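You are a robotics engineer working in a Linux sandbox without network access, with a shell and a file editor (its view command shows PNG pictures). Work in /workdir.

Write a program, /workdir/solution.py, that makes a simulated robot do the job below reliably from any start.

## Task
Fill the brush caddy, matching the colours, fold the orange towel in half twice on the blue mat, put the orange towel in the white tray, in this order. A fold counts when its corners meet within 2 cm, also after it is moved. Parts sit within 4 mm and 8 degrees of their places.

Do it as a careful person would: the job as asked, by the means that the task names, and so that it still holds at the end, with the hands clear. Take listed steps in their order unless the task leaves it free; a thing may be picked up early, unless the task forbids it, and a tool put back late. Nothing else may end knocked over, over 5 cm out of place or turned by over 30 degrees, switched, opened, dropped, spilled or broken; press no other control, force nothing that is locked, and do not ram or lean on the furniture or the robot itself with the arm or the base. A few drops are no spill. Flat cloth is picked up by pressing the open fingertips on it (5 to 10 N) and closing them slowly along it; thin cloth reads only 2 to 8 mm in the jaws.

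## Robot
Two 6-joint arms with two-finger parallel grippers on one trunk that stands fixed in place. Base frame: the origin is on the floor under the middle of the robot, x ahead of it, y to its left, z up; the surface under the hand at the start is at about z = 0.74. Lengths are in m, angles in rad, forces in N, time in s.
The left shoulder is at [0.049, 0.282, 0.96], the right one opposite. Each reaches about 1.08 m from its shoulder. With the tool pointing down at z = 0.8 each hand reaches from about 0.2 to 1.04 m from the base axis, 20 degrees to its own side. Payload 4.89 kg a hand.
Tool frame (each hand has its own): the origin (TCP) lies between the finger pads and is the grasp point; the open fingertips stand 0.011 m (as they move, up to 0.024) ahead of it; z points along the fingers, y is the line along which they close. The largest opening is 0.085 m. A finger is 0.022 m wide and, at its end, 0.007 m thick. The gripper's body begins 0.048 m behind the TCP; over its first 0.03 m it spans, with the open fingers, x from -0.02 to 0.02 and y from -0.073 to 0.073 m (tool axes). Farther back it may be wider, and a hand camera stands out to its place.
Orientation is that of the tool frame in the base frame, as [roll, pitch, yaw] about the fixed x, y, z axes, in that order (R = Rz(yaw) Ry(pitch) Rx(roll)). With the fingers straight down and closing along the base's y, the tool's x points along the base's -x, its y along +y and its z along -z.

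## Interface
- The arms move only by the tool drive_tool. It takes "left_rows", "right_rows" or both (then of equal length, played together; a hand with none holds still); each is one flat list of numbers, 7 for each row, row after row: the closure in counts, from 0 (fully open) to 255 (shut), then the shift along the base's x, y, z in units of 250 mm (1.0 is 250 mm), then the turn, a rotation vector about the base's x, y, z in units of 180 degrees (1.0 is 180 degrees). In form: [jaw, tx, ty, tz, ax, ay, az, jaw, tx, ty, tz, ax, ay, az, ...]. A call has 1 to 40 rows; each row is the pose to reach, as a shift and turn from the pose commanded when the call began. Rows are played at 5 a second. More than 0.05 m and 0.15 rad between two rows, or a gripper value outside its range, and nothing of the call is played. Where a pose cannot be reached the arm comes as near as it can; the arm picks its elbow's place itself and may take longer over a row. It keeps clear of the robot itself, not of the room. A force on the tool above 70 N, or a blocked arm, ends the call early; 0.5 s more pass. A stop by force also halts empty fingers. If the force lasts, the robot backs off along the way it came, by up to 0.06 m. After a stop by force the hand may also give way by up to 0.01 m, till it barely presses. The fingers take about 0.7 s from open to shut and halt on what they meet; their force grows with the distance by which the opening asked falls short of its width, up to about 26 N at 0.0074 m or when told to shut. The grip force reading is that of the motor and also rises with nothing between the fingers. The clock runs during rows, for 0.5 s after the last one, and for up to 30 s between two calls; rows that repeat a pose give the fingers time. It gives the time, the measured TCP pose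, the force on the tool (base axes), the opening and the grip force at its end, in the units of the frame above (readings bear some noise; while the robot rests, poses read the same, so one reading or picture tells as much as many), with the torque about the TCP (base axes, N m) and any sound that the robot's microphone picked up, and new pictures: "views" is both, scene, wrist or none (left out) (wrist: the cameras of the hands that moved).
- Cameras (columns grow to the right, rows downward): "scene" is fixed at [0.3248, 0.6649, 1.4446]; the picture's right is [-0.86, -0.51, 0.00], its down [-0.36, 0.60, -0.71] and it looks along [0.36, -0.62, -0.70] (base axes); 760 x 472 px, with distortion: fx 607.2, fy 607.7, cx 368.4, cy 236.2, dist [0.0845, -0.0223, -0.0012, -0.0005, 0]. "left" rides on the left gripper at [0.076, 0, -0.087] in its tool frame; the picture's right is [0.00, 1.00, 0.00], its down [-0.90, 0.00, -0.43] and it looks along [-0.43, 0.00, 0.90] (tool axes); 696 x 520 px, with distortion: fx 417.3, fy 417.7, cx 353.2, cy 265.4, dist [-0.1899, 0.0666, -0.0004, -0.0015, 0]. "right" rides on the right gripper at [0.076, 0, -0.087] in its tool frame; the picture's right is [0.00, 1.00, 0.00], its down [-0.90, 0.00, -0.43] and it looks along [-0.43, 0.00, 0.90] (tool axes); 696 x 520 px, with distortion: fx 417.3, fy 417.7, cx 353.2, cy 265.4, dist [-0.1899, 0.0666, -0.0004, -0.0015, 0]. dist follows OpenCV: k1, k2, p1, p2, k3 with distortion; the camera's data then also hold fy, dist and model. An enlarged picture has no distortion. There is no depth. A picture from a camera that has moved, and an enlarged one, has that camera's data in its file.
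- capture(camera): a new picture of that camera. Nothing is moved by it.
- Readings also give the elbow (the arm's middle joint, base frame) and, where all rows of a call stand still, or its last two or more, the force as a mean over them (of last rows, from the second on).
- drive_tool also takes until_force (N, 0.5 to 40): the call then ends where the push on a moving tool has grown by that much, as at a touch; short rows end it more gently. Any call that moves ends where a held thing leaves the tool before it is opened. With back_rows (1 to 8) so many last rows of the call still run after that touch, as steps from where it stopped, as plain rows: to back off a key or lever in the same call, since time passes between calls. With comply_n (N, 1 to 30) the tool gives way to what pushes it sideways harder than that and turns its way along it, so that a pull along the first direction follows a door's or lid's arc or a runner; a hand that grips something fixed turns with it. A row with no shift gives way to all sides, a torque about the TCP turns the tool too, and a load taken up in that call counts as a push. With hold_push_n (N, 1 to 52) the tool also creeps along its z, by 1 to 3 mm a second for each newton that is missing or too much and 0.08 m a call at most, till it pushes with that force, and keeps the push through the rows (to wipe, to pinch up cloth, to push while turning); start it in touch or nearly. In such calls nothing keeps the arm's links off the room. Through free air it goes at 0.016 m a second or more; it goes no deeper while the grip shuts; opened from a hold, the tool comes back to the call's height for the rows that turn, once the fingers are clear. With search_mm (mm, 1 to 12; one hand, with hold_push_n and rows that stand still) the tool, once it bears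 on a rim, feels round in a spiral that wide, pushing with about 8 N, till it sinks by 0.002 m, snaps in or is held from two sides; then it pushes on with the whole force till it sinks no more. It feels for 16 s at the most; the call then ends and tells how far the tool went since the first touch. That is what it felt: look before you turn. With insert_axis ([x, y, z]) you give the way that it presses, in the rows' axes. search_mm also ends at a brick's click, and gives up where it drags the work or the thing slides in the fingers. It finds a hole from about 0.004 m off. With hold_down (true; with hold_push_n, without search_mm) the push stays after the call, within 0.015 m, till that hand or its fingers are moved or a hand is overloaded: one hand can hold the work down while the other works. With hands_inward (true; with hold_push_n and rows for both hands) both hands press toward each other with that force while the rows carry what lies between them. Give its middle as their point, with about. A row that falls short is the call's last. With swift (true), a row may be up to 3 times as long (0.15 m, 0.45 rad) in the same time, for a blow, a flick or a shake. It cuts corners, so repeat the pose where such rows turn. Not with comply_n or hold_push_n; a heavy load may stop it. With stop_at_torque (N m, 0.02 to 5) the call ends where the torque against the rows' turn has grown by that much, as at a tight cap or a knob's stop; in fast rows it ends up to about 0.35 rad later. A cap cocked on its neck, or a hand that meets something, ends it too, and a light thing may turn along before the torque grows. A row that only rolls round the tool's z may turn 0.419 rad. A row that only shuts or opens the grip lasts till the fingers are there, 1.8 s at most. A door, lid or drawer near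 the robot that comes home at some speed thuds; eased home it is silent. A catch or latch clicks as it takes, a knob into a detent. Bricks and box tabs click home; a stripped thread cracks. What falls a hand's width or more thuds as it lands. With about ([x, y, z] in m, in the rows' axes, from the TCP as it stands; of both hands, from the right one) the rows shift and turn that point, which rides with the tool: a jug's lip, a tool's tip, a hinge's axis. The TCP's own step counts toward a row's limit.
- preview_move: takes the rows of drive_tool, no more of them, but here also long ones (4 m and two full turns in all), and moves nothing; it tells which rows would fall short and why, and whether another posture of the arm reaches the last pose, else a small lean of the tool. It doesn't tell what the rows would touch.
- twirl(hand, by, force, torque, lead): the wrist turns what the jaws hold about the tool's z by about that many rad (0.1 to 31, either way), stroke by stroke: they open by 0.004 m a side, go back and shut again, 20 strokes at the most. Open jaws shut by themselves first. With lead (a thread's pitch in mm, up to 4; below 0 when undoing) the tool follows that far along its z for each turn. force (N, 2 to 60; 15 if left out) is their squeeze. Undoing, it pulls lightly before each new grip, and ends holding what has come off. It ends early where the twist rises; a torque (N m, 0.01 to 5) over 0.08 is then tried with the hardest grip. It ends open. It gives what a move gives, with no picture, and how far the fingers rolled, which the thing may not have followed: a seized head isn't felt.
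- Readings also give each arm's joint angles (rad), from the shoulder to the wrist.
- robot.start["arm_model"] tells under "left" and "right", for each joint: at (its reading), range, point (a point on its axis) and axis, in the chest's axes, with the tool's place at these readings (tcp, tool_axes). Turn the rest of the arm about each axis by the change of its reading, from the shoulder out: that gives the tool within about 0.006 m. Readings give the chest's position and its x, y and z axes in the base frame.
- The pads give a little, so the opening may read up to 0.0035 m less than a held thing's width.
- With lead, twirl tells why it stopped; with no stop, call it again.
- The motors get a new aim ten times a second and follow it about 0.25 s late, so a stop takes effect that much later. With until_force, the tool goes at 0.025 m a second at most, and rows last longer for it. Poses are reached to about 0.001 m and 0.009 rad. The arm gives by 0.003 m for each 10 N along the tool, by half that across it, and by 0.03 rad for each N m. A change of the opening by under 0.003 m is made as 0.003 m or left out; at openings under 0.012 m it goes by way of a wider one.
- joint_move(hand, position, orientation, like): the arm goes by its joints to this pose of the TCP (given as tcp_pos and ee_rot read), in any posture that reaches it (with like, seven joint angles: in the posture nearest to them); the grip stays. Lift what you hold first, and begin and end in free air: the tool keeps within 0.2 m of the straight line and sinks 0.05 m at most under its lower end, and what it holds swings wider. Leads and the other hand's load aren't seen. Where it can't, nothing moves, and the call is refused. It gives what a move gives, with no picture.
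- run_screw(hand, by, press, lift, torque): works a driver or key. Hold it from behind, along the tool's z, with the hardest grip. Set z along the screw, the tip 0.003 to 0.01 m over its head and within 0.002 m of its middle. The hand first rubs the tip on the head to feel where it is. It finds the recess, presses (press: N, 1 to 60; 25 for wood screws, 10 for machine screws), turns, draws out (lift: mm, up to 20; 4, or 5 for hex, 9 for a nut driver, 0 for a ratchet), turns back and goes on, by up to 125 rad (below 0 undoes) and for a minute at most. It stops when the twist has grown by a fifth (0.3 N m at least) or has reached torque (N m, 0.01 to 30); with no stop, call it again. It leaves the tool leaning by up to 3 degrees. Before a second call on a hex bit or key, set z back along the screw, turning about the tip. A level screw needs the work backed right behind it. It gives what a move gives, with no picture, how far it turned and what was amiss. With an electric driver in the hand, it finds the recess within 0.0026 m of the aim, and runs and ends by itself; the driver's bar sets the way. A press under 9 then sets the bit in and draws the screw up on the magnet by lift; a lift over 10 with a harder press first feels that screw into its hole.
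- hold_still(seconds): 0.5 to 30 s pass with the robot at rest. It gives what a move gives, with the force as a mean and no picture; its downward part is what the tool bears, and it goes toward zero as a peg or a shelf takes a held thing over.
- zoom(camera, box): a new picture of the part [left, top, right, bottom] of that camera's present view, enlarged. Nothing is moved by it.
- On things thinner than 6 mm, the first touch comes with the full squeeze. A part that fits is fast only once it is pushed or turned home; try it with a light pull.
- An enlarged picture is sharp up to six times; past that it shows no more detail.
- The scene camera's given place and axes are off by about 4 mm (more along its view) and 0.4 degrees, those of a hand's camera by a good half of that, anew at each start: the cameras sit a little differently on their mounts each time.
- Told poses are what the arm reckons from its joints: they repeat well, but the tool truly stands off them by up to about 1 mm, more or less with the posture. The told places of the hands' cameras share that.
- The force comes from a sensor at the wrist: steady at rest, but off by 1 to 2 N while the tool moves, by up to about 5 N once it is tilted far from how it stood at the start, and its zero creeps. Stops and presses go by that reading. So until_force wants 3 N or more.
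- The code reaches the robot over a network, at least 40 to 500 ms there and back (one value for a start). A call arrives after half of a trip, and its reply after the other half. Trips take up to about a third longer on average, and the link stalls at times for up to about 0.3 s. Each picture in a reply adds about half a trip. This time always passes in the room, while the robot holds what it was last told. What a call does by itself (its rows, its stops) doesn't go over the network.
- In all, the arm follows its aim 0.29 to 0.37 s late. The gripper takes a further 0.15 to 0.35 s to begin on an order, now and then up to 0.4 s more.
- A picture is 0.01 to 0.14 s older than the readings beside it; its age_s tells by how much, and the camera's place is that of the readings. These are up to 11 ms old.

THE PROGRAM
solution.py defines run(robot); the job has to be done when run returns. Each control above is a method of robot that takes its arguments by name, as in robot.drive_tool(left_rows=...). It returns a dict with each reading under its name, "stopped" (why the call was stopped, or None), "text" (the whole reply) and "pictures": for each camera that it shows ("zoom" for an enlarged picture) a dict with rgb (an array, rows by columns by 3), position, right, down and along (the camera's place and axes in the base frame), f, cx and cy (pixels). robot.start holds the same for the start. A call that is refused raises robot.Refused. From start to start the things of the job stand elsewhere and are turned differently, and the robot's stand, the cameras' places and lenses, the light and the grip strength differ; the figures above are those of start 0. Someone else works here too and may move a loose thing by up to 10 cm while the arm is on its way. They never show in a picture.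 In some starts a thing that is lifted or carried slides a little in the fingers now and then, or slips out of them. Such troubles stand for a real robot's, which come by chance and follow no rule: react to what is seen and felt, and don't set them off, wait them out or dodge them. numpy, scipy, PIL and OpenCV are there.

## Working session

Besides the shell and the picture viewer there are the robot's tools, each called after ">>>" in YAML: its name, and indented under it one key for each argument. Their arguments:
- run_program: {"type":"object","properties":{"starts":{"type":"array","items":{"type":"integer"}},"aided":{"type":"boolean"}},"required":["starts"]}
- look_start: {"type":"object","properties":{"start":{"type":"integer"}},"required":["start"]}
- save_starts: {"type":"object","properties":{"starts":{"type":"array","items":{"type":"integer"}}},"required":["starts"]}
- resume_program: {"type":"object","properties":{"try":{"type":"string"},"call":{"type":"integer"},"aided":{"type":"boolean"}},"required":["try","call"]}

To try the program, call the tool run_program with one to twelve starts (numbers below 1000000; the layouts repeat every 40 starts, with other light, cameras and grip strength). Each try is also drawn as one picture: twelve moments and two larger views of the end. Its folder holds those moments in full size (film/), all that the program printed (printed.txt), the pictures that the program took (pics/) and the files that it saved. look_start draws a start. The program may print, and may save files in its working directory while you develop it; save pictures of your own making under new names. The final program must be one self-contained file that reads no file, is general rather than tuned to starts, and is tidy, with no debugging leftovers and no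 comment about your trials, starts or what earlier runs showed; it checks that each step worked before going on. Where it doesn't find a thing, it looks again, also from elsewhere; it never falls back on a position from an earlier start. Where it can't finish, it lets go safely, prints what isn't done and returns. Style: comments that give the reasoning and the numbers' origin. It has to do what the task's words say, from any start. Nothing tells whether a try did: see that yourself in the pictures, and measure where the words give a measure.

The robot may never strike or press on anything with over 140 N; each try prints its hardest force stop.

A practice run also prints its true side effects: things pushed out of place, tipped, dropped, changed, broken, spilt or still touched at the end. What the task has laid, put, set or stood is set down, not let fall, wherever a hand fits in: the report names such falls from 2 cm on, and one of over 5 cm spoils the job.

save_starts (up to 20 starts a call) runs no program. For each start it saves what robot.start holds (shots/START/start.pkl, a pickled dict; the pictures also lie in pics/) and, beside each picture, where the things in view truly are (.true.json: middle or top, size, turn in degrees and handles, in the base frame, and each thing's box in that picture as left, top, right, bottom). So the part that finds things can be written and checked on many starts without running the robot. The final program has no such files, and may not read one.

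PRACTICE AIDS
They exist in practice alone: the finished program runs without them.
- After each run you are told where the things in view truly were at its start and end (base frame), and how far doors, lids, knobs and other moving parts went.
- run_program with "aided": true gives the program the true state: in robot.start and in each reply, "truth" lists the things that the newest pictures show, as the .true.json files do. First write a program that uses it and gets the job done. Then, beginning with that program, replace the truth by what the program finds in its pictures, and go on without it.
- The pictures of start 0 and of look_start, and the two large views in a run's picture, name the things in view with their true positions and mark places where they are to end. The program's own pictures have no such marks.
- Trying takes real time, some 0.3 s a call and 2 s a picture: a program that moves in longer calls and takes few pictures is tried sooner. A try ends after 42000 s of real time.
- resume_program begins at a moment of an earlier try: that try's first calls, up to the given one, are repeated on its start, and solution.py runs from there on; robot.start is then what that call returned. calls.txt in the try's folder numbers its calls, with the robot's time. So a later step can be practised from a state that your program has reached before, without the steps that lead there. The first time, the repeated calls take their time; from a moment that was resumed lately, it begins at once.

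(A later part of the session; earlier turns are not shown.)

```bash
cd /workdir && sed -n 1,380p src/f_towel.py
```

```text
# ---------------------------------------------------------------- folding the towel

SHUT_TIP = tip_ahead(0)
HELD = 0.027    # a pinched corner is held this far inside both its edges
HALF = SIDE / 2 - HELD      # so the hands hold an edge straight at twice this apart


def other(hand):
    return HANDS[hand == "left"]


class Pinch:
    """A pleat that is gathered from the towel's rim at `xy` along `inward`.

    The outer finger stands on the mat, so that the lowest ply is taken too, and the tool leans
    so that the inner one bears as well.
    """

    # By the number of plies: opening, lean, push, and the least that the jaws read with all held.
    WAYS = {1: (0.05, 0.05, 7, 0.0015), 2: (0.05, 0.1, 9, 0.004), 4: (0.07, 0.2, 10, 0.008)}

    def __init__(self, xy, inward, yaw, plies=1):
        self.xy, self.inward = xy, inward
        self.opening, lean, self.push, self.least = self.WAYS[plies]
        tips = at_height(xy + inward * (self.opening / 2 - 0.005),
                         TABLE + min(plies * PLY / 2, 0.008))
        self.pose = Pose(tips, yaw, lean * inward, tip_ahead(self.opening))

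    @staticmethod
    def at_corner(hand, corner, far=False):
        """Along the diagonal, or nearer the longer leg if little of the other one lies free."""
        # The inner pad comes down 45 mm from the corner and reaches 12 mm to each side.
        angle = np.arcsin(np.clip((min(corner.lengths) - 0.012) / 0.045, 0.14, np.sqrt(0.5)))
        long = int(np.argmax(corner.lengths))
        inward = unit(np.cos(angle) * corner.legs[long] + np.sin(angle) * corner.legs[1 - long])
        side = SIGN[hand] * np.pi / 2
        yaw = wrap(bearing(inward) + side)
        # Past 2.2 rad the wrist may come to its stop, so the fingers swap their parts.
        pinch = Pinch(corner.xy, inward, wrap(yaw + np.pi * (abs(yaw) > 2.2)))
        # The turn after which the towel's near edge, or its `far` one, points to the other hand.
        pinch.turn = wrap(-side - bearing(corner.legs[(hand == "left") != far]))
        return pinch


class Hold:
    """Two places for the hands, which follow each other anticlockwise round the towel. The rim
    between them becomes the near edge, or the far one if the hands need to turn less for that."""

    def __init__(self, first, last):
        self.apart, self.true = distance(first.xy, last.xy), first.score * last.score
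        # Two true corners a side apart are neighbours for sure; all else is a guess.
        self.sure = self.true > 0.2 and self.apart > SIDE - 0.04
        for self.far in (False, True):
            self.corners = dict(zip(HANDS, (last, first) if self.far else (first, last)))
            self.pinches = {hand: Pinch.at_corner(hand, corner, self.far)
                            for hand, corner in self.corners.items()}
            self.turn = max(abs(pinch.turn) for pinch in self.pinches.values())
            if self.turn < (1.6 if self.sure else 1.9):
                break


class TowelJob:
    """Spreads the towel, folds it twice and lays it in the tray."""

    def __init__(self, rig, mat, caddy):
        self.rig, self.mat, self.caddy = rig, mat, caddy
        self.middle, self.tray = mat, None
        # Where a lost towel is looked for: on the mat, then round it, beginning with the tray.
        around = 0.25 * heading(np.arange(-1, 3) * np.pi / 2)
        self.elsewhere = itertools.cycle([np.zeros(2), *around])
        self.folds, self.carried, self.gap = 0, False, None
        self.stacked = 0    # plies that may lie under the top corner since folds were given up
        self.refolds = 0    # how often folds were given up
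        self.hangs = 0      # how often the towel was hung out
        self.misses = 0     # tries in a row that didn't get the towel into the air
        self.spreads = []   # the holds tried since the towel was last hung out or folded
        # The towel is spread from the mat's near side on, as far as the arms can fold up. Its
        # middle line keeps from the tray on the right as far as the caddy on the left allows.
        self.near = max(mat[0] - 0.17, 0.38)
        for self.line in mat[1] - np.arange(0.005, 0.046, 0.005):
            edge = np.array([self.near, self.line + SIDE / 2]) + np.outer(np.arange(34), [0.01, 0])
            if caddy.gap(edge).min() > 0.025 and caddy.gap(edge[0]) > 0.1:
                break

    def run(self):
        # From a heap to the tray it takes five steps, and about eight more to begin again.
        for self.steps_left in range(60, 0, -1):
            try:
                if self.step():
                    break
            except Failed as trouble:
                print(f"{trouble}; looking again")
                self.let_go()
        else:
            raise Failed(f"the towel is not {'in the tray' if self.folds == 2 else 'folded twice'}")
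        if self.gap > 0.02:
            raise Failed(f"the towel is in the tray, but with its corners {self.gap:.3f} m apart")

    def step(self):
        """See how the towel lies and do what comes next. Gives whether it is done."""
        if self.tray is None:
            self.look_for_tray()
        outline = self.survey()
        if self.folds == 2:
            self.look_for_tray()
        sheet = Sheet(outline, -np.pi / 2 * self.carried)
        if self.folds and not self.is_neat(sheet):
            self.give_up_folds()
        elif self.folds == 2:
            if self.tray.gap(outline.xy).max() < 0.002:
                return True
            self.carry(outline, sheet)
        elif self.folds == 1:
            self.fold_across(outline, sheet)
        elif corners := self.flat_corners(outline, sheet):
            pinches = {hand: Pinch.at_corner(hand, corners[hand]) for hand in HANDS}
            if self.make_room(outline, pinches):
                self.fold_over(corners)
        else:
            if outline.area > 0.35 * SIDE ** 2:     # more than a packet covers
                self.stacked = int(self.stacked > 0 or sheet.has_size(1))
            self.open_out(outline)
        return False

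    def is_neat(self, sheet):
        """Are the folds made so far good enough to go on?"""
        try:
            if not (sheet.has_size(self.folds) and sheet.is_plain()):
                raise Failed("the folded towel is out of shape")
            if self.folds == 1:
                # A corner that lies short now would be hidden by the second fold.
                if max(sheet.top_corner(side)[1] for side in (1, -1)) > 0.008:
                    raise Failed("the first fold's edges don't meet")
                return True
            # The gap is measured to about 2 mm, so at first it has to be that much under 2 cm.
            # A packet that there are no steps left to do again is kept as it is.
            self.gap = spatial.distance.pdist(self.packet_corners(sheet)).max()
            if self.gap > (0.0185 if self.refolds < 2 else 0.02) and self.steps_left > 15:
                raise Failed(f"the corners lie {self.gap:.3f} m apart")
            return True
        except Failed as flaw:
            print(f"{flaw}; opening the towel again")
            return False

    def packet_corners(self, sheet):
        """The four corners, from the top down, of a packet that is open at its near right."""
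        top, _, second = sheet.top_corner(1)
        # Seen from outside at 45 degrees, the upper two corners no longer hide the third.
        inward = unit(sheet.away - sheet.right)
        beside = at_height(top - 0.08 * inward, TABLE + 0.07)
        view = self.rig.look("right", self.rig.reaching("right", beside, bearing(inward)))
        self.rise("right")
        rim = Outline(view, top, self.floor() + 0.003, half=0.08).xy
        third = rim[np.argmax(rim @ (1.3 * sheet.right - sheet.away))]
        # The lowest one stays hidden. The inner ply's two ends stand out by 13 mm in all, and
        # carrying adds 7 mm at the lower one.
        lowest = third - (max(0.013 - second, 0.002) + 0.007 * self.carried) * sheet.right
        return [top, top + second * sheet.right, third, lowest]

    def give_up_folds(self):
        if self.folds:
            self.stacked, self.refolds = 2 ** self.folds - 1, self.refolds + 1
        self.folds, self.carried = 0, False

    def flat_corners(self, outline, sheet):
        """The near corners, if the towel lies open and no pleat would get into a pinch there."""
        places = {(far, hand): sheet.place(far * sheet.depth, (hand == "right") * sheet.width)
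                  for far in (0, 1) for hand in HANDS}
        found = {key: corner for corner in outline.corners() for key, xy in places.items()
                 if distance(corner.xy, xy) < 0.03}
        near = {hand: found.get((0, hand)) for hand in HANDS}
        if not (sheet.has_size(0) and sheet.fill > 0.93 and all(near.values())):
            return None
        # A pleat takes up 3 cm or more. A far corner may be hidden by the caddy.
        sides = [distance(one.xy, two.xy) for one, two in itertools.combinations(found.values(), 2)]
        legs = [min(corner.lengths) for corner in near.values()]
        return near if min(sides) > SIDE - 0.022 and min(legs) > 0.034 else None

    # ------------------------------------------------------------ looking

    def facing(self, hand, xy, far, yaw=0.0):
        """The pose that shows this place from `far`, from as straight above as the arm can."""
        # The middle of what the fingers leave free of the picture is 0.27 rad off the tool's z.
        beside, ahead = 0.076 - far * np.sin(0.27), far * np.cos(0.27) - 0.087
        return self.rig.reaching(hand, at_height(xy + beside * heading(yaw), TABLE), yaw,
                                 -0.27 * heading(yaw), ahead)

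    def outline(self, hand, centre):
        view = self.rig.view(hand)
        view.hide(self.caddy.hull(), 2)     # its wood is nearly the towel's colour
        return Outline(view, centre, self.floor() + 2 ** self.folds * PLY - 0.001)

    def floor(self):
        return TRAY_FLOOR if self.carried else TABLE

    def look(self, hand, xy, far, yaw=0.0):
        self.rig.look(hand, self.facing(hand, xy, far, yaw), opening=OPEN)
        return self.outline(hand, xy)

    def park(self, hand):
        """Where a hand waits, out of the other one's way and picture."""
        y = max(self.line + 0.36, 0.05) if hand == "left" else self.line - 0.26
        return self.rig.reaching(hand, [self.near, y, 1.05], 0.0, (0, 0.15 * SIGN[hand]))

    def survey(self):
        """The whole outline of the towel."""
        self.rig.go("left", self.park("left"), opening=OPEN, roughly=True)
        far = (0.45, 0.36, 0.3)[self.folds]
        for _ in range(4):
            try:
                outline = self.look("right", self.middle, far)
            except Failed:
                self.middle = self.mat + next(self.elsewhere)
                raise
            moved, self.middle = distance(outline.middle, self.middle), outline.middle
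            if not outline.seen.all():
                far = min(far + 0.05, 0.5)
            elif far > 0.4 and np.ptp(outline.xy, axis=0).max() < 0.3 and not self.folds:
                far = 0.38      # a heap is small, and its hems show better from nearer by
            elif moved < 0.04:
                break
        return outline

    def look_for_tray(self):
        """Find the tray, which stands right of the mat; first in the picture at hand."""
        near = self.mat + [0, -0.33] if self.tray is None else self.tray.xy
        for off in ([None] if self.tray else []) + [(0, 0.03), (-0.08, 0.08), (0.08, 0)]:
            if off:
                self.rig.go("left", self.park("left"), opening=OPEN, roughly=True)
                self.rig.look("right", self.facing("right", near + off, 0.42), opening=OPEN)
            tray, fit = find_tray(self.rig.view("right"), near, 0.16)
            if fit > 0.4:       # a true fit gives 0.6 to 0.9, a false one about 0.1
                self.tray = tray
                return
        raise Failed("the tray is not in sight")

    # ------------------------------------------------------------ handling cloth

    def clearance(self, pose, opening):
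        """The hand's least gap to the caddy and to the tray's rim."""
        points = pose.pos + hand_points(opening) @ pose.rot.T
        to_rim = abs(self.tray.gap(points[points[:, 2] < TRAY_RIM + 0.005, :2]))
        return min(self.caddy.clearance(points), to_rim.min(initial=0.1))

    def room(self, hand, pinch, shift=(0, 0)):
        """The least of the hand's clearance and of what the arm has to spare at this pinch."""
        pose = pinch.pose.shifted(at_height(shift, 0))
        return min(self.clearance(pose, pinch.opening), self.rig.spare_fold(hand, pose),
                   self.rig.spare_reach(hand, pose.shifted(0.03 * UP)),
                   pose.point(-WRIST)[1] - self.rig.right_limit + 0.02)

    def holding(self, hand):
        """Shut on nothing the jaws read 0; a pleat of one ply reads 3 mm or more."""
        return not self.rig.asked[hand] and self.rig.opening(hand) > 0.0015

    def check_holding(self, *hands):
        for hand in hands:
            if not self.holding(hand):
                raise Failed(f"the towel is not in the {hand} hand")

    def tips(self, hand):
        return self.rig.pose(hand).point(SHUT_TIP)

    def held_at(self, hand, xy, z, yaw, lean=(0.0, 0.0)):
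        """The pose with the shut fingertips at this place."""
        return self.rig.reaching(hand, at_height(xy, z), yaw, lean, SHUT_TIP)

    def pinch(self, pinches):
        """Come down on the rim by feel and gather a pleat there."""
        rig = self.rig
        rig.move({hand: [(self.above(hand, pinch.pose, 0.09), pinch.opening),
                         (pinch.pose.shifted(0.025 * UP), None)]
                  for hand, pinch in pinches.items()}, rest=1)
        rig.move({hand: [(pinch.pose.shifted(0.002 * UP), None)]
                  for hand, pinch in pinches.items()}, speed=0.02, until_force=6)
        self.gather(pinches)

    def gather(self, pinches):
        """Press the open fingertips on the cloth, shut them slowly and lift a little."""
        rig, way = self.rig, next(iter(pinches.values()))
        rig.move({hand: [(None, None)] for hand in pinches}, least=3, hold_push_n=way.push)
        # Sliding inward while they shut, the fingers take the cloth well up between the pads.
        rig.move({hand: [(rig.pose(hand).shifted(at_height(0.012 * pinch.inward, 0)), 0.0)]
                  for hand, pinch in pinches.items()},
                 least=round(way.opening / 0.007), rest=2, hold_push_n=way.push)
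        rig.move({hand: [(rig.pose(hand).shifted(0.02 * UP), None)] for hand in pinches}, speed=0.1)
        if min(map(rig.opening, pinches)) < way.least:
            raise Failed("the fingers didn't get all plies of the towel")

    def peel(self, hand, pinch, under):
        """Like a pinch, but the fingertips pass just over `under` plies and leave them lying.
        Gives whether there was anything on top of them."""
        def tips(opening, along, z):
            return Pose(at_height(pinch.xy + along * pinch.inward, z), pinch.pose.yaw,
                        0.12 * pinch.inward, tip_ahead(opening))

        rig, along = self.rig, pinch.opening / 2 - 0.005
        start = tips(pinch.opening, along, TABLE + (under + 0.5) * PLY)
        rig.go(hand, self.above(hand, start, 0.08), start.shifted(0.025 * UP),
               opening=pinch.opening, rest=1)
        rig.go(hand, start, speed=0.02, until_force=4)
        z = rig.pose(hand).point(tip_ahead(pinch.opening))[2]
        # The inner finger stands nearly still while the outer one pushes the ply's edge to it.
        rig.go(hand, tips(0, 2 * along, z), opening=0.0, least=8, rest=3)
        rig.go(hand, tips(0, 2 * along, z + 0.02), speed=0.1, roughly=True)
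        return self.holding(hand)

    def take_top(self, hand, pinch, stacked):
        """Take the top ply alone, where up to so many others lie under it."""
        ladder = np.arange(stacked + 0.5, 0.75, -0.5)
        if not any(self.peel(hand, pinch, under) for under in ladder):
            self.pinch({hand: pinch})

    def above(self, hand, pose, by):
        """The same fingertips' place this much higher, leaning more if the reach needs it."""
        tips = pose.point(SHUT_TIP)
        return self.held_at(hand, tips, tips[2] + by, pose.yaw, pose.lean)

    def rise(self, *hands):
        """Straight up, to above everything on the table."""
        poses = {hand: self.rig.pose(hand) for hand in hands}
        self.rig.move({hand: [(self.above(hand, pose, max(0.9 - pose.pos[2], 0)), None)]
                       for hand, pose in poses.items()}, roughly=True)

    def both(self, ahead, z, half, yaws, left=0.0):
        """A leg for each hand: fingertips `ahead` of the near side, `half` to either side of a
        line that runs `left` of the middle one. A hand leans away from the caddy or the tray if
        it would come close."""
        leg = {}
        for hand in HANDS:
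            xy = [self.near + ahead, self.line + left + SIGN[hand] * half]
            for lean in np.arange(0, 0.45, 0.1):
                leg[hand] = self.held_at(hand, xy, z, yaws[hand], (0, SIGN[hand] * lean))
                if self.clearance(leg[hand], 0.03) > 0.012:
                    break
        return leg

    def together(self, *legs, **options):
        self.rig.move({hand: [(leg[hand], None) for leg in legs] for hand in HANDS}, **options)
        self.check_holding(*HANDS)

    def smooth_out(self, inward, plies=1):
        """Open while stroking outward just over the cloth, so that the pleat comes undone."""
        paths, opening = {}, Pinch.WAYS[1][0]

        def stroke(hand, out, rise=0.003):
            tips = at_height(self.tips(hand)[:2] - out * inward[hand], TABLE + plies * PLY + rise)
            now = self.rig.pose(hand)
            return self.rig.reaching(hand, tips, now.yaw, now.lean, tip_ahead(opening))

        for hand in inward:
            out = 0.01
            while out < 0.065 and self.clearance(stroke(hand, out + 0.01), opening) > 0.008:
                out += 0.01
            paths[hand] = [(pose, opening) for pose in (
                stroke(hand, min(out, opening / 2)), stroke(hand, out), stroke(hand, out, 0.05))]
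        self.rig.move(paths, speed=0.06, roughly=True)
        self.rise(*inward)

    def press_on(self, xy, opening):
        """Set the right hand's open fingertips lightly on the towel here. Gives their height."""
        def tips(z):
            return self.rig.reaching("right", at_height(xy, z), ahead=tip_ahead(opening))

        self.rig.go("right", tips(TABLE + 0.13), tips(TABLE + 0.07), opening=opening, rest=1)
        self.rig.go("right", tips(TABLE + 0.002), speed=0.015, until_force=3)
        return self.rig.pose("right").point(tip_ahead(opening))[2]

    def shove(self, outline, shift):
        """Slide the towel. Pressed in its middle it moves as a whole, as the mat is smooth."""
        tips = at_height(outline.core + shift, self.press_on(outline.core, 0.07))
        self.rig.go("right", self.rig.reaching("right", tips, ahead=tip_ahead(0.07)),
                    speed=0.05, rest=1)
        self.rise("right")
        self.middle = outline.middle + shift

    def shift_for(self, outline, pinches):
        """How far the towel has to slide to give the hands room for these pinches; or None."""
        def room(shift):
            return min(self.room(hand, pinch, shift) for hand, pinch in pinches.items())
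```

```bash
cd /workdir && sed -n 380,730p src/f_towel.py; cat dev/hooks.py dev/tail5.py
```

```text
            return min(self.room(hand, pinch, shift) for hand, pinch in pinches.items())

        def free(shift):
            rim = outline.xy[::10] + shift
            return min(self.caddy.gap(rim).min(), self.tray.gap(rim).min(),
                       MAT_HALF + 0.03 - np.abs(rim - self.mat).max())

        if room((0, 0)) > 0.008:
            return np.zeros(2)
        shifts = Grid(self.mat - outline.middle, 0.135, 0.015).xy.reshape(-1, 2)
        shift = max(shifts, key=lambda shift: min(room(shift), 0.025) + 2 * min(free(shift), 0.01)
                    - 0.02 * np.linalg.norm(shift) - 0.04 * (room(shift) < 0.012))
        return shift if room(shift) > 0.01 and self.tray.gap(outline.middle) > 0.02 else None

    def make_room(self, outline, pinches):
        """Gives whether the hands have room for these pinches. If not, moves the towel."""
        shift = self.shift_for(outline, pinches)
        if shift is None:
            self.hang_out(outline)
        elif shift.any():
            self.shove(outline, shift)
        return shift is not None and not shift.any()

    def let_go(self):
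        """After a mishap: set down what is still held, and free both hands."""
        rig = self.rig
        holding = [hand for hand in HANDS if self.holding(hand)]
        for hand in HANDS:
            if hand not in holding:
                rig.go(hand, opening=max(rig.opening(hand), 0.04), roughly=True)
                self.rise(hand)
                rig.go(hand, self.park(hand), roughly=True)
        if not holding:
            return
        tips = {hand: self.tips(hand) for hand in holding}
        middle = np.mean(list(tips.values()), 0)
        if middle[2] > TABLE + 0.14 and not self.folds:
            # Cloth that hangs is drawn from far to near as it comes down, so that it lands spread.
            self.middle = np.array([self.near + 0.15, self.line])
            way = [(self.middle + [0.1, 0], min(middle[2], 1.1)),
                   (self.middle - [0.11, 0], TABLE + 0.03)]
            rig.move({hand: [(self.held_at(hand, xy + (tips[hand] - middle)[:2], z,
                                           rig.pose(hand).yaw), None) for xy, z in way]
                      for hand in holding}, speed=0.1, roughly=True)
        low = TABLE + 0.014 + self.folds * PLY
        rig.move({hand: [(rig.pose(hand).shifted((low - self.tips(hand)[2]) * UP), None)]
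                  for hand in holding}, speed=0.05, until_force=8, roughly=True)
        rig.move({hand: [(None, 0.045)] for hand in holding}, rest=1, roughly=True)
        self.rise(*holding)

    # ------------------------------------------------------------ spreading

    def holds(self, outline):
        """The holds by which the towel may be spread, the most promising first."""
        corners, ranked = outline.corners(), []
        guesses = sum(not hold.sure for hold in self.spreads)
        for first, last in itertools.permutations(corners + outline.straights(), 2):
            if max(first.score, last.score) < 0.4:
                continue
            # True corners may lie close together. Any other place has to be far enough from the
            # corner for both hands; then the corner's other edge hangs free and lands in the open.
            hold, way = Hold(first, last), (last.index - first.index) % len(outline.xy)
            legs = [min(*place.lengths, 0.05) for place in (first, last)]
            # One of the two has to lie well open, to be still free when the other is lifted.
            if ((0.1 if hold.true > 0.2 else 0.285) < hold.apart < SIDE + 0.02 and max(legs) > 0.033
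                    and hold.turn < 1.9 and len(self.spreads) < 5 and (hold.sure or guesses < 2)):
                passed = sum(corner.score for corner in corners
                             if 0 < (corner.index - first.index) % len(outline.xy) < way)
                ranked.append((hold.true + 0.3 * (first.score + last.score) + 15 * sum(legs)
                               - 0.2 * hold.turn - 0.2 * hold.far - passed
                               - 3 * max(0.001 * way - SIDE, 0), hold))
        return [hold for _, hold in sorted(ranked, key=lambda trial: -trial[0])]

    def aside(self, hand, hold):
        """Where the corner that is taken first waits, so that the other hand has room."""
        second = other(hand)
        stays, pinch = hold.corners[second].xy, hold.pinches[second].pose
        between, taken = hold.corners[hand].xy - stays, hold.pinches[hand].pose
        apart = np.clip(hold.apart - 0.03, 0.22, 0.25)
        comes = [self.park(second)] * 2 + [self.facing(second, stays, 0.25, pinch.yaw), pinch]
        for toward in (0.0, 0.5, 1.0, 2.0):     # along the edge if it can, else more to its side
            xy = stays + apart * unit(unit(between) + [0, toward * SIGN[hand]])
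            pose = self.held_at(hand, xy, TABLE + 0.09, taken.yaw)
            if self.clearance(pose, 0.02) > 0.015 and self.rig.can({
                    hand: [(taken, None)] + [(pose, None)] * 3,
                    second: [(leg, None) for leg in comes]}):
                return pose
        return None

    def open_out(self, outline):
        """Spread the towel with both hands; or else hang it out by one corner, to stretch it."""
        # A hold or corner that couldn't be taken is passed over after a while.
        for hold in self.holds(outline)[self.misses // 3:5] if self.stacked < 2 else []:
            shift = self.shift_for(outline, hold.pinches)
            if shift is None:
                continue
            if shift.any():
                self.misses += 1
                self.shove(outline, shift)
                return
            # The more covered corner is taken first, as lifting the other one might bury it.
            first = min(HANDS, key=lambda hand: (isinstance(hold.corners[hand], Corner),
                                                 min(*hold.corners[hand].lengths, 0.04)))
            if aside := self.aside(first, hold):
                self.spreads.append(hold)
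                self.misses += 1
                self.spread(hold, first, aside)
                self.misses = 0
                return
        true = sorted((corner for corner in outline.corners() if corner.score > 0.4),
                      key=lambda corner: -min(*corner.lengths, 0.05))
        corner = (true + [None])[self.misses % (len(true) + 1)]
        if not corner or self.make_room(outline, {"right": Pinch.at_corner("right", corner)}):
            self.hang_out(outline, corner)

    def hang_out(self, outline, corner=None):
        """Lift the towel by a corner, or by a pleat in its middle, and draw it out on the mat."""
        rig, hand = self.rig, "right"
        self.give_up_folds()
        self.misses += 1
        # The diagonal runs to the near left, so that an edge may come to face the robot.
        end, axis, yaw = np.array([self.near + 0.01, self.line + 0.09]), heading(-0.5), 0.0
        if corner:
            # Corners on top of each other would stay so; every third time that is allowed for.
            pinch = self.aim(hand, corner)
            self.take_top(hand, pinch, max(self.stacked, self.hangs % 3 // 2))
            self.stacked, yaw = 0, bearing(axis) + wrap(pinch.pose.yaw - bearing(pinch.inward))
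        else:
            pinch = Pinch(outline.core, heading(np.pi / 2), yaw)
            self.press_on(outline.core, pinch.opening)
            self.gather({hand: pinch})
        self.check_holding(hand)
        self.hangs, self.spreads, self.misses = self.hangs + 1, [], 0
        rig.go(hand, self.above(hand, rig.pose(hand), 0.2),
               *(self.held_at(hand, end + along * axis, TABLE + z, yaw)
                 for along, z in ((0.2, 0.46), (0.36, 0.45))), speed=0.15, rest=3)
        self.check_holding(hand)
        rig.go(hand, *(self.held_at(hand, end + along * axis, TABLE + z, yaw)
                       for along, z in ((0.36, 0.39), (0.05, 0.05), (0, 0.012))), speed=0.12)
        self.smooth_out({hand: axis})
        self.middle = end + 0.17 * axis

    def aim(self, hand, corner, far=False, within=0.025):
        """Look at the corner again from close by, just before it is taken."""
        yaw = Pinch.at_corner(hand, corner).pose.yaw
        for _ in range(2):
            outline = self.look(hand, corner.xy, 0.25, yaw)
            seen = corner_near(outline.corners(slack=1.0) if isinstance(corner, Corner)
                               else outline.straights(), corner.xy, within)
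            moved, corner, within = distance(seen.xy, corner.xy), seen, 0.025
            if moved < 0.03:
                break
        pinch = Pinch.at_corner(hand, corner, far)
        if self.room(hand, pinch) < 0.003:
            raise Failed(f"the {hand} hand has no room at its corner")
        return pinch

    def spread(self, hold, first, aside):
        """Let the towel hang from both hands and draw it flat onto the mat."""
        rig, second = self.rig, other(first)
        rig.go(second, self.park(second), roughly=True)
        pinches = {first: self.aim(first, hold.corners[first], hold.far)}
        self.take_top(first, pinches[first], self.stacked)
        rig.go(first, aside, speed=0.1)
        self.check_holding(first)
        pinches[second] = self.aim(second, hold.corners[second], hold.far, within=0.07)
        self.take_top(second, pinches[second], self.stacked)
        self.stacked = 0
        yaws = {hand: pinch.pose.yaw + pinch.turn for hand, pinch in pinches.items()}
        left, right = map(self.tips, HANDS)
        half, slant = distance(left, right) / 2, wrap(bearing(left - right) - np.pi / 2)

        def swung(rest):
            """The hands go round each other to stand side by side, with this much still to go."""
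            goal = np.array([self.near + 0.12, self.line, 0.95])
            middle = goal + rest * ((left + right) / 2 - goal)
            across = half * left_of(heading(rest * slant))
            return {hand: self.held_at(hand, middle[:2] + SIGN[hand] * across, middle[2],
                                       yaws[hand] - rest * pinches[hand].turn) for hand in HANDS}

        def leg(before, z):
            """So far before the place where the held edge is set down."""
            return self.both(2 * HALF - before if hold.far else before, z, half, yaws)

        self.together(*map(swung, (0.67, 0.33, 0)), self.both(0.15, 1.1, half, yaws),
                      speed=0.15, rest=2)
        # The edge is pulled taut by feel, and eased again so that the grips aren't strained.
        self.together(self.both(0.15, 1.1, SIDE / 2 - 0.008, yaws), speed=0.015, until_force=3)
        half = distance(*map(self.tips, HANDS)) / 2 - 0.003
        self.together(leg(0.27, 1.1), speed=0.15, rest=3)
        self.together(leg(0.27, 1.045), leg(0.05, 0.785), leg(0.0, TABLE + 0.01), speed=0.12)
        self.smooth_out({hand: turned(pinch.inward, pinch.turn) for hand, pinch in pinches.items()})
        self.middle = np.array([self.near + HALF, self.line])

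    # ------------------------------------------------------------ folding

    def fold_over(self, corners):
        """Hang the towel from its near corners, lay it down away from the robot, and bring
        those corners back onto the lower ones."""
        self.rig.move({hand: [(self.facing(hand, corner.xy, 0.25, SIGN[hand] * np.pi / 4), OPEN)]
                       for hand, corner in corners.items()}, rest=1, roughly=True, views="wrist")
        seen = {hand: corner_near(self.outline(hand, corner.xy).corners(slack=1.0), corner.xy, 0.02)
                for hand, corner in corners.items()}
        self.pinch({hand: Pinch.at_corner(hand, seen[hand]) for hand in HANDS})

        def leg(ahead, z, degrees):
            yaws = {hand: SIGN[hand] * np.radians(degrees) for hand in HANDS}
            return self.both(ahead, z, HALF, yaws, left)

        left = 0.0
        for tries_left in (2, 1, 0):
            self.together(leg(0.05, 0.925, 70), leg(-0.04, 1.045, 100), speed=0.15, rest=2)
            self.together(leg(0.06, 1.01, 100), leg(0.13, 0.965, 100), leg(0.18, 0.885, 45),
                          leg(0.1, 0.835, 45), speed=0.12, rest=1, views="wrist")
            if lower := self.lower_corners():
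                # The towel may hang askew. The right hand needs 25 mm between it and the tray.
                short = 0.025 - self.tray.gap(lower[1] + [HELD, 0])
                if short < 0.005 or not tries_left:
                    break
                left = min(left + short, 0.03)
        else:
            self.together(leg(0.05, 0.925, 70), leg(0.15, 1.1, 45), speed=0.15)
            raise Failed("the towel's lower edge doesn't come to lie flat")

        def over(lower, ahead, z, half=HALF):
            # The second fold leaves the inner ply 2 cm longer than the outer one. Laid half of
            # that to the right, it ends half of that off at either end.
            right = unit(lower[1] - lower[0])
            middle = (lower[0] + lower[1]) / 2 + ahead * left_of(right) + 0.01 * right
            along = half * turned(right, -0.04)     # the edge turns with that shift
            return {hand: self.held_at(hand, middle - SIGN[hand] * along, TABLE + z,
                                       bearing(left_of(right)) + SIGN[hand] * np.pi / 4)
                    for hand in HANDS}

        # Now that the lower edge is known, a little over half of the towel is laid down again, so
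        # that the upper half comes back taut and finds the crease by itself.
        self.together(over(lower, 0.12, 0.125), over(lower, 0.175, 0.11), over(lower, 0.12, 0.11),
                      over(lower, 0.07, 0.085), speed=0.1, rest=1, views="wrist")
        lower = self.lower_corners() or lower
        self.together(over(lower, 0.042, 0.045), over(lower, HELD + 0.005, 0.016, HALF - 0.005),
                      speed=0.08)
        right = unit(lower[1] - lower[0])
        away = left_of(right)
        self.smooth_out({hand: unit(away + SIGN[hand] * right) for hand in HANDS}, plies=2)
        self.spreads = []
        self.folds, self.middle = 1, (lower[0] + lower[1]) / 2 + SIDE / 4 * away

    def lower_corners(self):
        """The two corners that lie on the mat under the hands, if both lie flat."""
        lower = []
        for hand in HANDS:
            expected = np.array([self.near + 0.03, self.line + SIGN[hand] * SIDE / 2])
            near = [corner for corner in self.outline(hand, expected).corners()
                    if distance(corner.xy, expected) < 0.07 and corner.score > 0.3]
            if not near:
                return None
            lower.append(min(near, key=lambda corner: distance(corner.xy, expected)).xy)
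        return lower if abs(distance(*lower) - SIDE) < 0.015 else None

    def fold_across(self, outline, sheet):
        """Take the strip's left end in an arc onto its right end."""
        rig, hand = self.rig, "right"
        right, away, yaw = sheet.right, sheet.away, bearing(sheet.away)

        def on_end(outline, side):
            """The place on this end's rim that lies 6 cm from the open side, near the corners."""
            inside = outline.rim(sheet.centre + side * 0.09 * right, -away) + 0.06 * away
            return outline.rim(inside, side * right)

        def over(xy, along, z, back=0.0):
            return self.held_at(hand, xy + along * right, TABLE + z, yaw, -back * right)

        start = on_end(outline, -1)
        pinch = Pinch(start, right, yaw, plies=2)
        if not self.make_room(outline, {hand: pinch}):
            return
        self.pinch({hand: pinch})
        rig.go(hand, over(start, 0.04, 0.045), over(start, 0.08, 0.1), over(start, 0.15, 0.125),
               speed=0.12, rest=1, views="wrist")
        self.check_holding(hand)
        # The lying half slides a little as the other one is lifted, so its end is measured now.
        # Carrying moves the lower plies about 5 mm off the open side; that is allowed for.
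        end = on_end(self.outline(hand, sheet.centre), 1) + 0.005 * away
        back = 0.3
        rig.go(hand, over(end, -0.115, 0.09, back), over(end, -0.09, 0.045, back), speed=0.12)
        rig.go(hand, over(end, -0.065, 0.04, back), speed=0.04, rest=1)
        self.check_holding(hand)
        # How much cloth the pinch has taken differs. So the hand stops short, and the left camera
        # measures from the lower end to the crease: the more that is, the more is left to draw.
        # At a usual 166 mm the ends meet if the hand lets go 46 mm before the lower one.
        inside = end - 0.04 * away - 0.1 * right
        seen = self.look("left", inside - 0.03 * right, 0.32, np.pi / 2)
        length = (seen.rim(inside, right) - seen.rim(inside, -right, PLY)) @ right
        along = -0.046 + np.clip(length - 0.166, -0.012, 0.012)
        rig.go(hand, over(end, along, 0.04, back), speed=0.04, rest=1)
        rig.go("left", self.park("left"), roughly=True)
        # The cloth that is gathered in the jaws falls outward as the hand draws off.
        rig.go(hand, opening=0.04, rest=1)
        rig.go(hand, *(over(end, along + 0.03, z, back) for z in (0.042, 0.09)), speed=0.08)
        self.folds, self.middle = 2, sheet.centre + SIDE / 4 * right
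        self.stroke(end - 0.04 * away, right)

    def stroke(self, end, way):
        """Brush over the packet to this end, so that no corner stays curled back."""
        def over(along, z):
            return self.held_at("right", end + along * way, TABLE + z, bearing(left_of(way)))

        self.rig.go("right", over(-0.1, 0.09), opening=0.001)
        self.rig.go("right", over(-0.1, 0.032), over(-0.08, 0.028), over(-0.005, 0.028),
                    over(-0.005, 0.06), speed=0.06)
        self.rise("right")

    def carry(self, outline, sheet):
        """Let the packet hang from its open corner, where the pinch keeps all four corners
        together, and lay it into the tray with its closed corner first."""
        rig, hand = self.rig, "right"
        inward = unit(sheet.away - sheet.right)
        corner = sheet.place(0.003, sheet.width - 0.003)
        pinch = Pinch(corner, inward, bearing(inward) - np.pi / 2, plies=4)
        if not self.make_room(outline, {hand: pinch}):
            return
        self.pinch({hand: pinch})
        held = self.tips(hand)[:2]
        hangs = sheet.place(sheet.depth, 0) - held
        free = np.linalg.norm(hangs) - 0.015
        # A quarter turn takes the held corner to the tray's left, so the arm keeps off the wall.
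        turn = wrap(self.tray.yaw - bearing(sheet.away)) - np.pi / 2
        goal = self.tray.xy + turned(held - sheet.centre + 0.01 * pinch.inward, turn)
        turn += 0.2     # the packet swings round by that much as the hand leans along the wall

        def over(xy, along, z, turn, lean=0.3):
            return self.held_at(hand, xy + along * turned(unit(hangs), turn), TABLE + z,
                                pinch.pose.yaw + turn, lean * turned(pinch.inward, turn))

        rig.go(hand, over(held, 0.015, 0.07, 0), over(held, 0.07, free + 0.07, 0), speed=0.1)
        rig.go(hand, over(goal, 0.95 * free, free + 0.07, turn), speed=0.12, rest=2)
        self.check_holding(hand)
        # It is drawn a little as it lands. The plies have slid on each other while they hung
        # straight, and slide back as the hand leans back over the packet for a moment.
        way = [(0.95, 1, 0), (0.47, 0.7, -0.3), (0.1, 0.35, -0.5), (0, 0.1, -0.5), (0, 0.11, 0.3)]
        rig.go(hand, *(over(goal, along * free, z * free + 0.004, turn, lean)
                       for along, z, lean in way), speed=0.08)
        self.middle, self.carried = self.tray.xy, True
        rig.go(hand, over(goal, -0.005, 0.036, turn), opening=0.04, least=3, rest=1)
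        rig.go(hand, over(goal, -0.015, 0.076, turn), speed=0.08)
        self.rise(hand)




import pickle, traceback
np.set_printoptions(precision=3, suppress=True, linewidth=200)
LOG=[]; MOVES=[]; LIMIT=99
def _wrap():
    ov=Rig.view; om=Rig.move
    def tag(): return '/'.join(f.name for f in traceback.extract_stack()[-6:-2] if f.name not in ('run','_run_code','<module>','look','go','together','<dictcomp>','<listcomp>'))
    def view(s,h):
        v=ov(s,h); r=s.reading
        if h in (r.get('pictures') or {}) and not (LOG and LOG[-1][1]==h and LOG[-1][2]['time_s']==r['time_s']):
            LOG.append((tag(),h,{k:(x if k!='pictures' else {h:dict(x[h],rgb=cv2.imencode('.jpg',x[h]['rgb'],[cv2.IMWRITE_JPEG_QUALITY,97,cv2.IMWRITE_JPEG_SAMPLING_FACTOR,cv2.IMWRITE_JPEG_SAMPLING_FACTOR_444])[1])}) for k,x in r.items() if k!='text'},s.cast[h],s.shift[h]))
        return v
    def move(s,paths,*a,**k):
        out=om(s,paths,*a,**k)
        MOVES.append((tag(),{h:p[-1][0] and p[-1][0].pos for h,p in paths.items()},{k:x for k,x in s.reading.items() if k not in('pictures',)}))
        return out
    Rig.view=view; Rig.move=move
_wrap()
def truth_of(rig,name,r=None):
    tr=(r or rig.reading).get('truth') or []
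    for t in (tr['things'] if isinstance(tr,dict) else tr):
        if t['name']==name.replace('brush','dauber brush') or t['name']==name: return t
def save():
    pickle.dump(LOG,open('log.pkl','wb')); pickle.dump(MOVES,open('moves.pkl','wb'))
def towel_job(robot):
    rig=Rig(robot); r=robot.capture(camera='scene')
    c=truth_of(rig,'brush caddy',r); mat=np.array(truth_of(rig,'blue mat',r)['top'][:2])
    return TowelJob(rig,mat,Caddy(c['centre'][:2],np.radians(c['yaw'])))
def own(rig): return np.array(truth_of(rig,'orange towel')['own_corners'])
def resumed(robot,folds):
    st=dict(robot.start)
    st['arm_model']={h:{'point':[[.06,SIGN[h]*.42,0]]} for h in HANDS}
    st['pictures']={h:robot.capture(camera=h)['pictures'][h] for h in HANDS}
    robot.start=st
    job=towel_job(robot); job.folds=folds; job.rig.far_limit=job.mat[0]+.16; job.rig.right_limit=job.mat[1]-.3
    job.middle=np.array(truth_of(job.rig,'orange towel',robot.capture(camera='right'))['centre'][:2])
    return job
def describe(job):
    t=truth_of(job.rig,'orange towel')
    if not t: return 'unseen'
    oc=np.array(t['own_corners'])[:,:2]; P=lambda v:'(%d,%d)'%tuple((v*1000).round())
    if job.folds==1:
        z=np.array(t['own_corners'])[:,2]; o=np.argsort(-oc[:,1]); L=sorted(o[:2],key=lambda i:z[i]); R=sorted(o[2:],key=lambda i:z[i])
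        return 'f1 '+P(oc[L[1]]-oc[L[0]])+P(oc[R[1]]-oc[R[0]])
    if job.folds==2:
        d=oc-oc.mean(0)
        if job.carried: d=left_of(d)
        return 'f2 %s max %.0f'%(''.join(map(P,d)),1000*distance(oc[:,None],oc[None]).max())
    return 'open %s'%t['lies_open']
def report(job):
    o=job.survey(); h=Sheet(o)
    print('t%.0f %s | %.0fx%.0f %.2f'%(job.rig.reading['time_s'],describe(job),h.depth*1000,h.width*1000,h.fill)); return h
SHOTS=[]
def observe(job,xy,frm,far=.26,tilt=1.15):
    """left camera looks at xy from level direction frm"""
    rig=job.rig; d=-unit(frm); yaw=wrap(bearing(d)); lean=tilt-.1
    p=Pose([0,0,0],yaw,lean*d); look=p.rot@np.array([-.1,0,.995]); cam=at_height(xy,TABLE+.03)-far*look
    # camera is below the tool when it leans away from it: keep it off the table
    p=Pose(cam-p.rot@np.array([.076,0,-.087]),yaw,lean*d)
    rig.go('left',p.shifted(.12*UP),p,opening=OPEN,roughly=True); job.obs=at_height(xy,TABLE+.03)
def shot(job,label,at=None,half=.075):
    rig=job.rig; pic=rig.robot.capture(camera='left')['pictures']['left']
    v=View(pic,rig.pose('left'),OPEN,np.ones(3),np.zeros(3)); at=job.obs if at is None else at
    c=v.project(at); r=half*417/np.linalg.norm(at-v.origin)
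    im=np.ascontiguousarray(rig.robot.zoom(camera='left',box=[int(c[0]-r),int(max(c[1]-.8*r,0)),int(c[0]+r),int(min(c[1]+.8*r,519))])['pictures']['zoom']['rgb'][...,::-1])
    im=cv2.resize(im[::-1,::-1].copy(),(400,320),interpolation=cv2.INTER_CUBIC); cv2.putText(im,label,(4,16),0,.5,(255,255,255)); SHOTS.append(im)
    ims=SHOTS+[im*0]*(-len(SHOTS)%4)
    cv2.imwrite('shots.png',np.vstack([np.hstack(ims[i:i+4]) for i in range(0,len(ims),4)]))
import os
def variant():
    """next free ticket; shared between resumed runs"""
    for k in range(200):
        try: os.close(os.open('/workdir/dev/tick/%d'%k,os.O_CREAT|os.O_EXCL)); return k
        except FileExistsError: pass
def frame(job,sheet):
    oc=own(job.rig)[:,:2]; oc=oc-oc.mean(0); return 1000*np.stack([oc@sheet.away,-oc@sheet.right],1)
_sv=TowelJob.survey; N=[0]; LIMIT=30
def sv(s):
    o=_sv(s); h=Sheet(o,-np.pi/2*s.carried); N[0]+=1
    d=describe(s) if s.folds<2 else 'f2'
    print('t%.0f %s'%(s.rig.reading['time_s'],d)+('' if s.folds and h.has_size(s.folds) else ' %.0fx%.0f %.2f'%(h.depth*1000,h.width*1000,h.fill)),end=' | ')
    if N[0]>LIMIT: raise KeyboardInterrupt
    return o
TowelJob.survey=sv
_pc=TowelJob.packet_corners
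def pc(s,h):
    e=np.array(_pc(s,h)); oc=np.array(truth_of(s.rig,'orange towel',LOG[-1][2])['own_corners']); t=(oc[:,2]-.5*distance(oc,e[0])).argmax()
    nb=sorted([(t+1)%4,(t-1)%4],key=lambda i:-oc[i,2]); oc=oc[[t,nb[0],(t+2)%4,nb[1]],:2]; M=1e3*np.array([h.away,h.right]).T
    P=lambda a:' '.join('%d,%d'%tuple(v) for v in ((a[1:]-a[0])@M).round())
    print('%s true %s max %.0f est %s max %.0f'%('TRAY' if s.carried else 'mat',P(oc),1e3*spatial.distance.pdist(oc).max(),P(e),1e3*spatial.distance.pdist(e).max()),end=' | ')
    return e
TowelJob.packet_corners=pc
def nm(s,c):
    oc=own(s.rig); return '%d%s'%(distance(oc,c.xy).argmin(),'' if distance(oc,c.xy).min()<.012 else '?')
_sp=TowelJob.spread
def sp(s,hold,first,aside):
    print('spread',*[nm(s,c) if isinstance(c,Corner) else 'X' for c in hold.corners.values()],'far' if hold.far else '',end=' '); return _sp(s,hold,first,aside)
TowelJob.spread=sp
_sh=TowelJob.shove
def sh(s,o,shift):
    print('shove',np.round(shift,2),end=' '); return _sh(s,o,shift)
TowelJob.shove=sh
_ho=TowelJob.hang_out
def ho(s,o,c=None):
    print('hang',c and nm(s,c),end=' '); return _ho(s,o,c)
TowelJob.hang_out=ho
_pl=TowelJob.peel
def pl(s,h,p,u):
    r=_pl(s,h,p,u); print('peel%d%s'%(u,'+' if r else '-'),end=' '); return r
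TowelJob.peel=pl
_run=run
def run(robot):
    try: _run(robot)
    except KeyboardInterrupt: print('limit')
    finally: save()
```

```bash
cd /workdir && cat src/*.py dev/hooks.py dev/tail5.py > solution.py && python -c "import ast;ast.parse(open('solution.py').read())" && df -h /workdir | tail -1 && ls runs | tail -5
```

```text
/dev/vda        252G  4.6G   77G   6% /
082_start184
083_start184
084_start191
085_start158
086_start158
```

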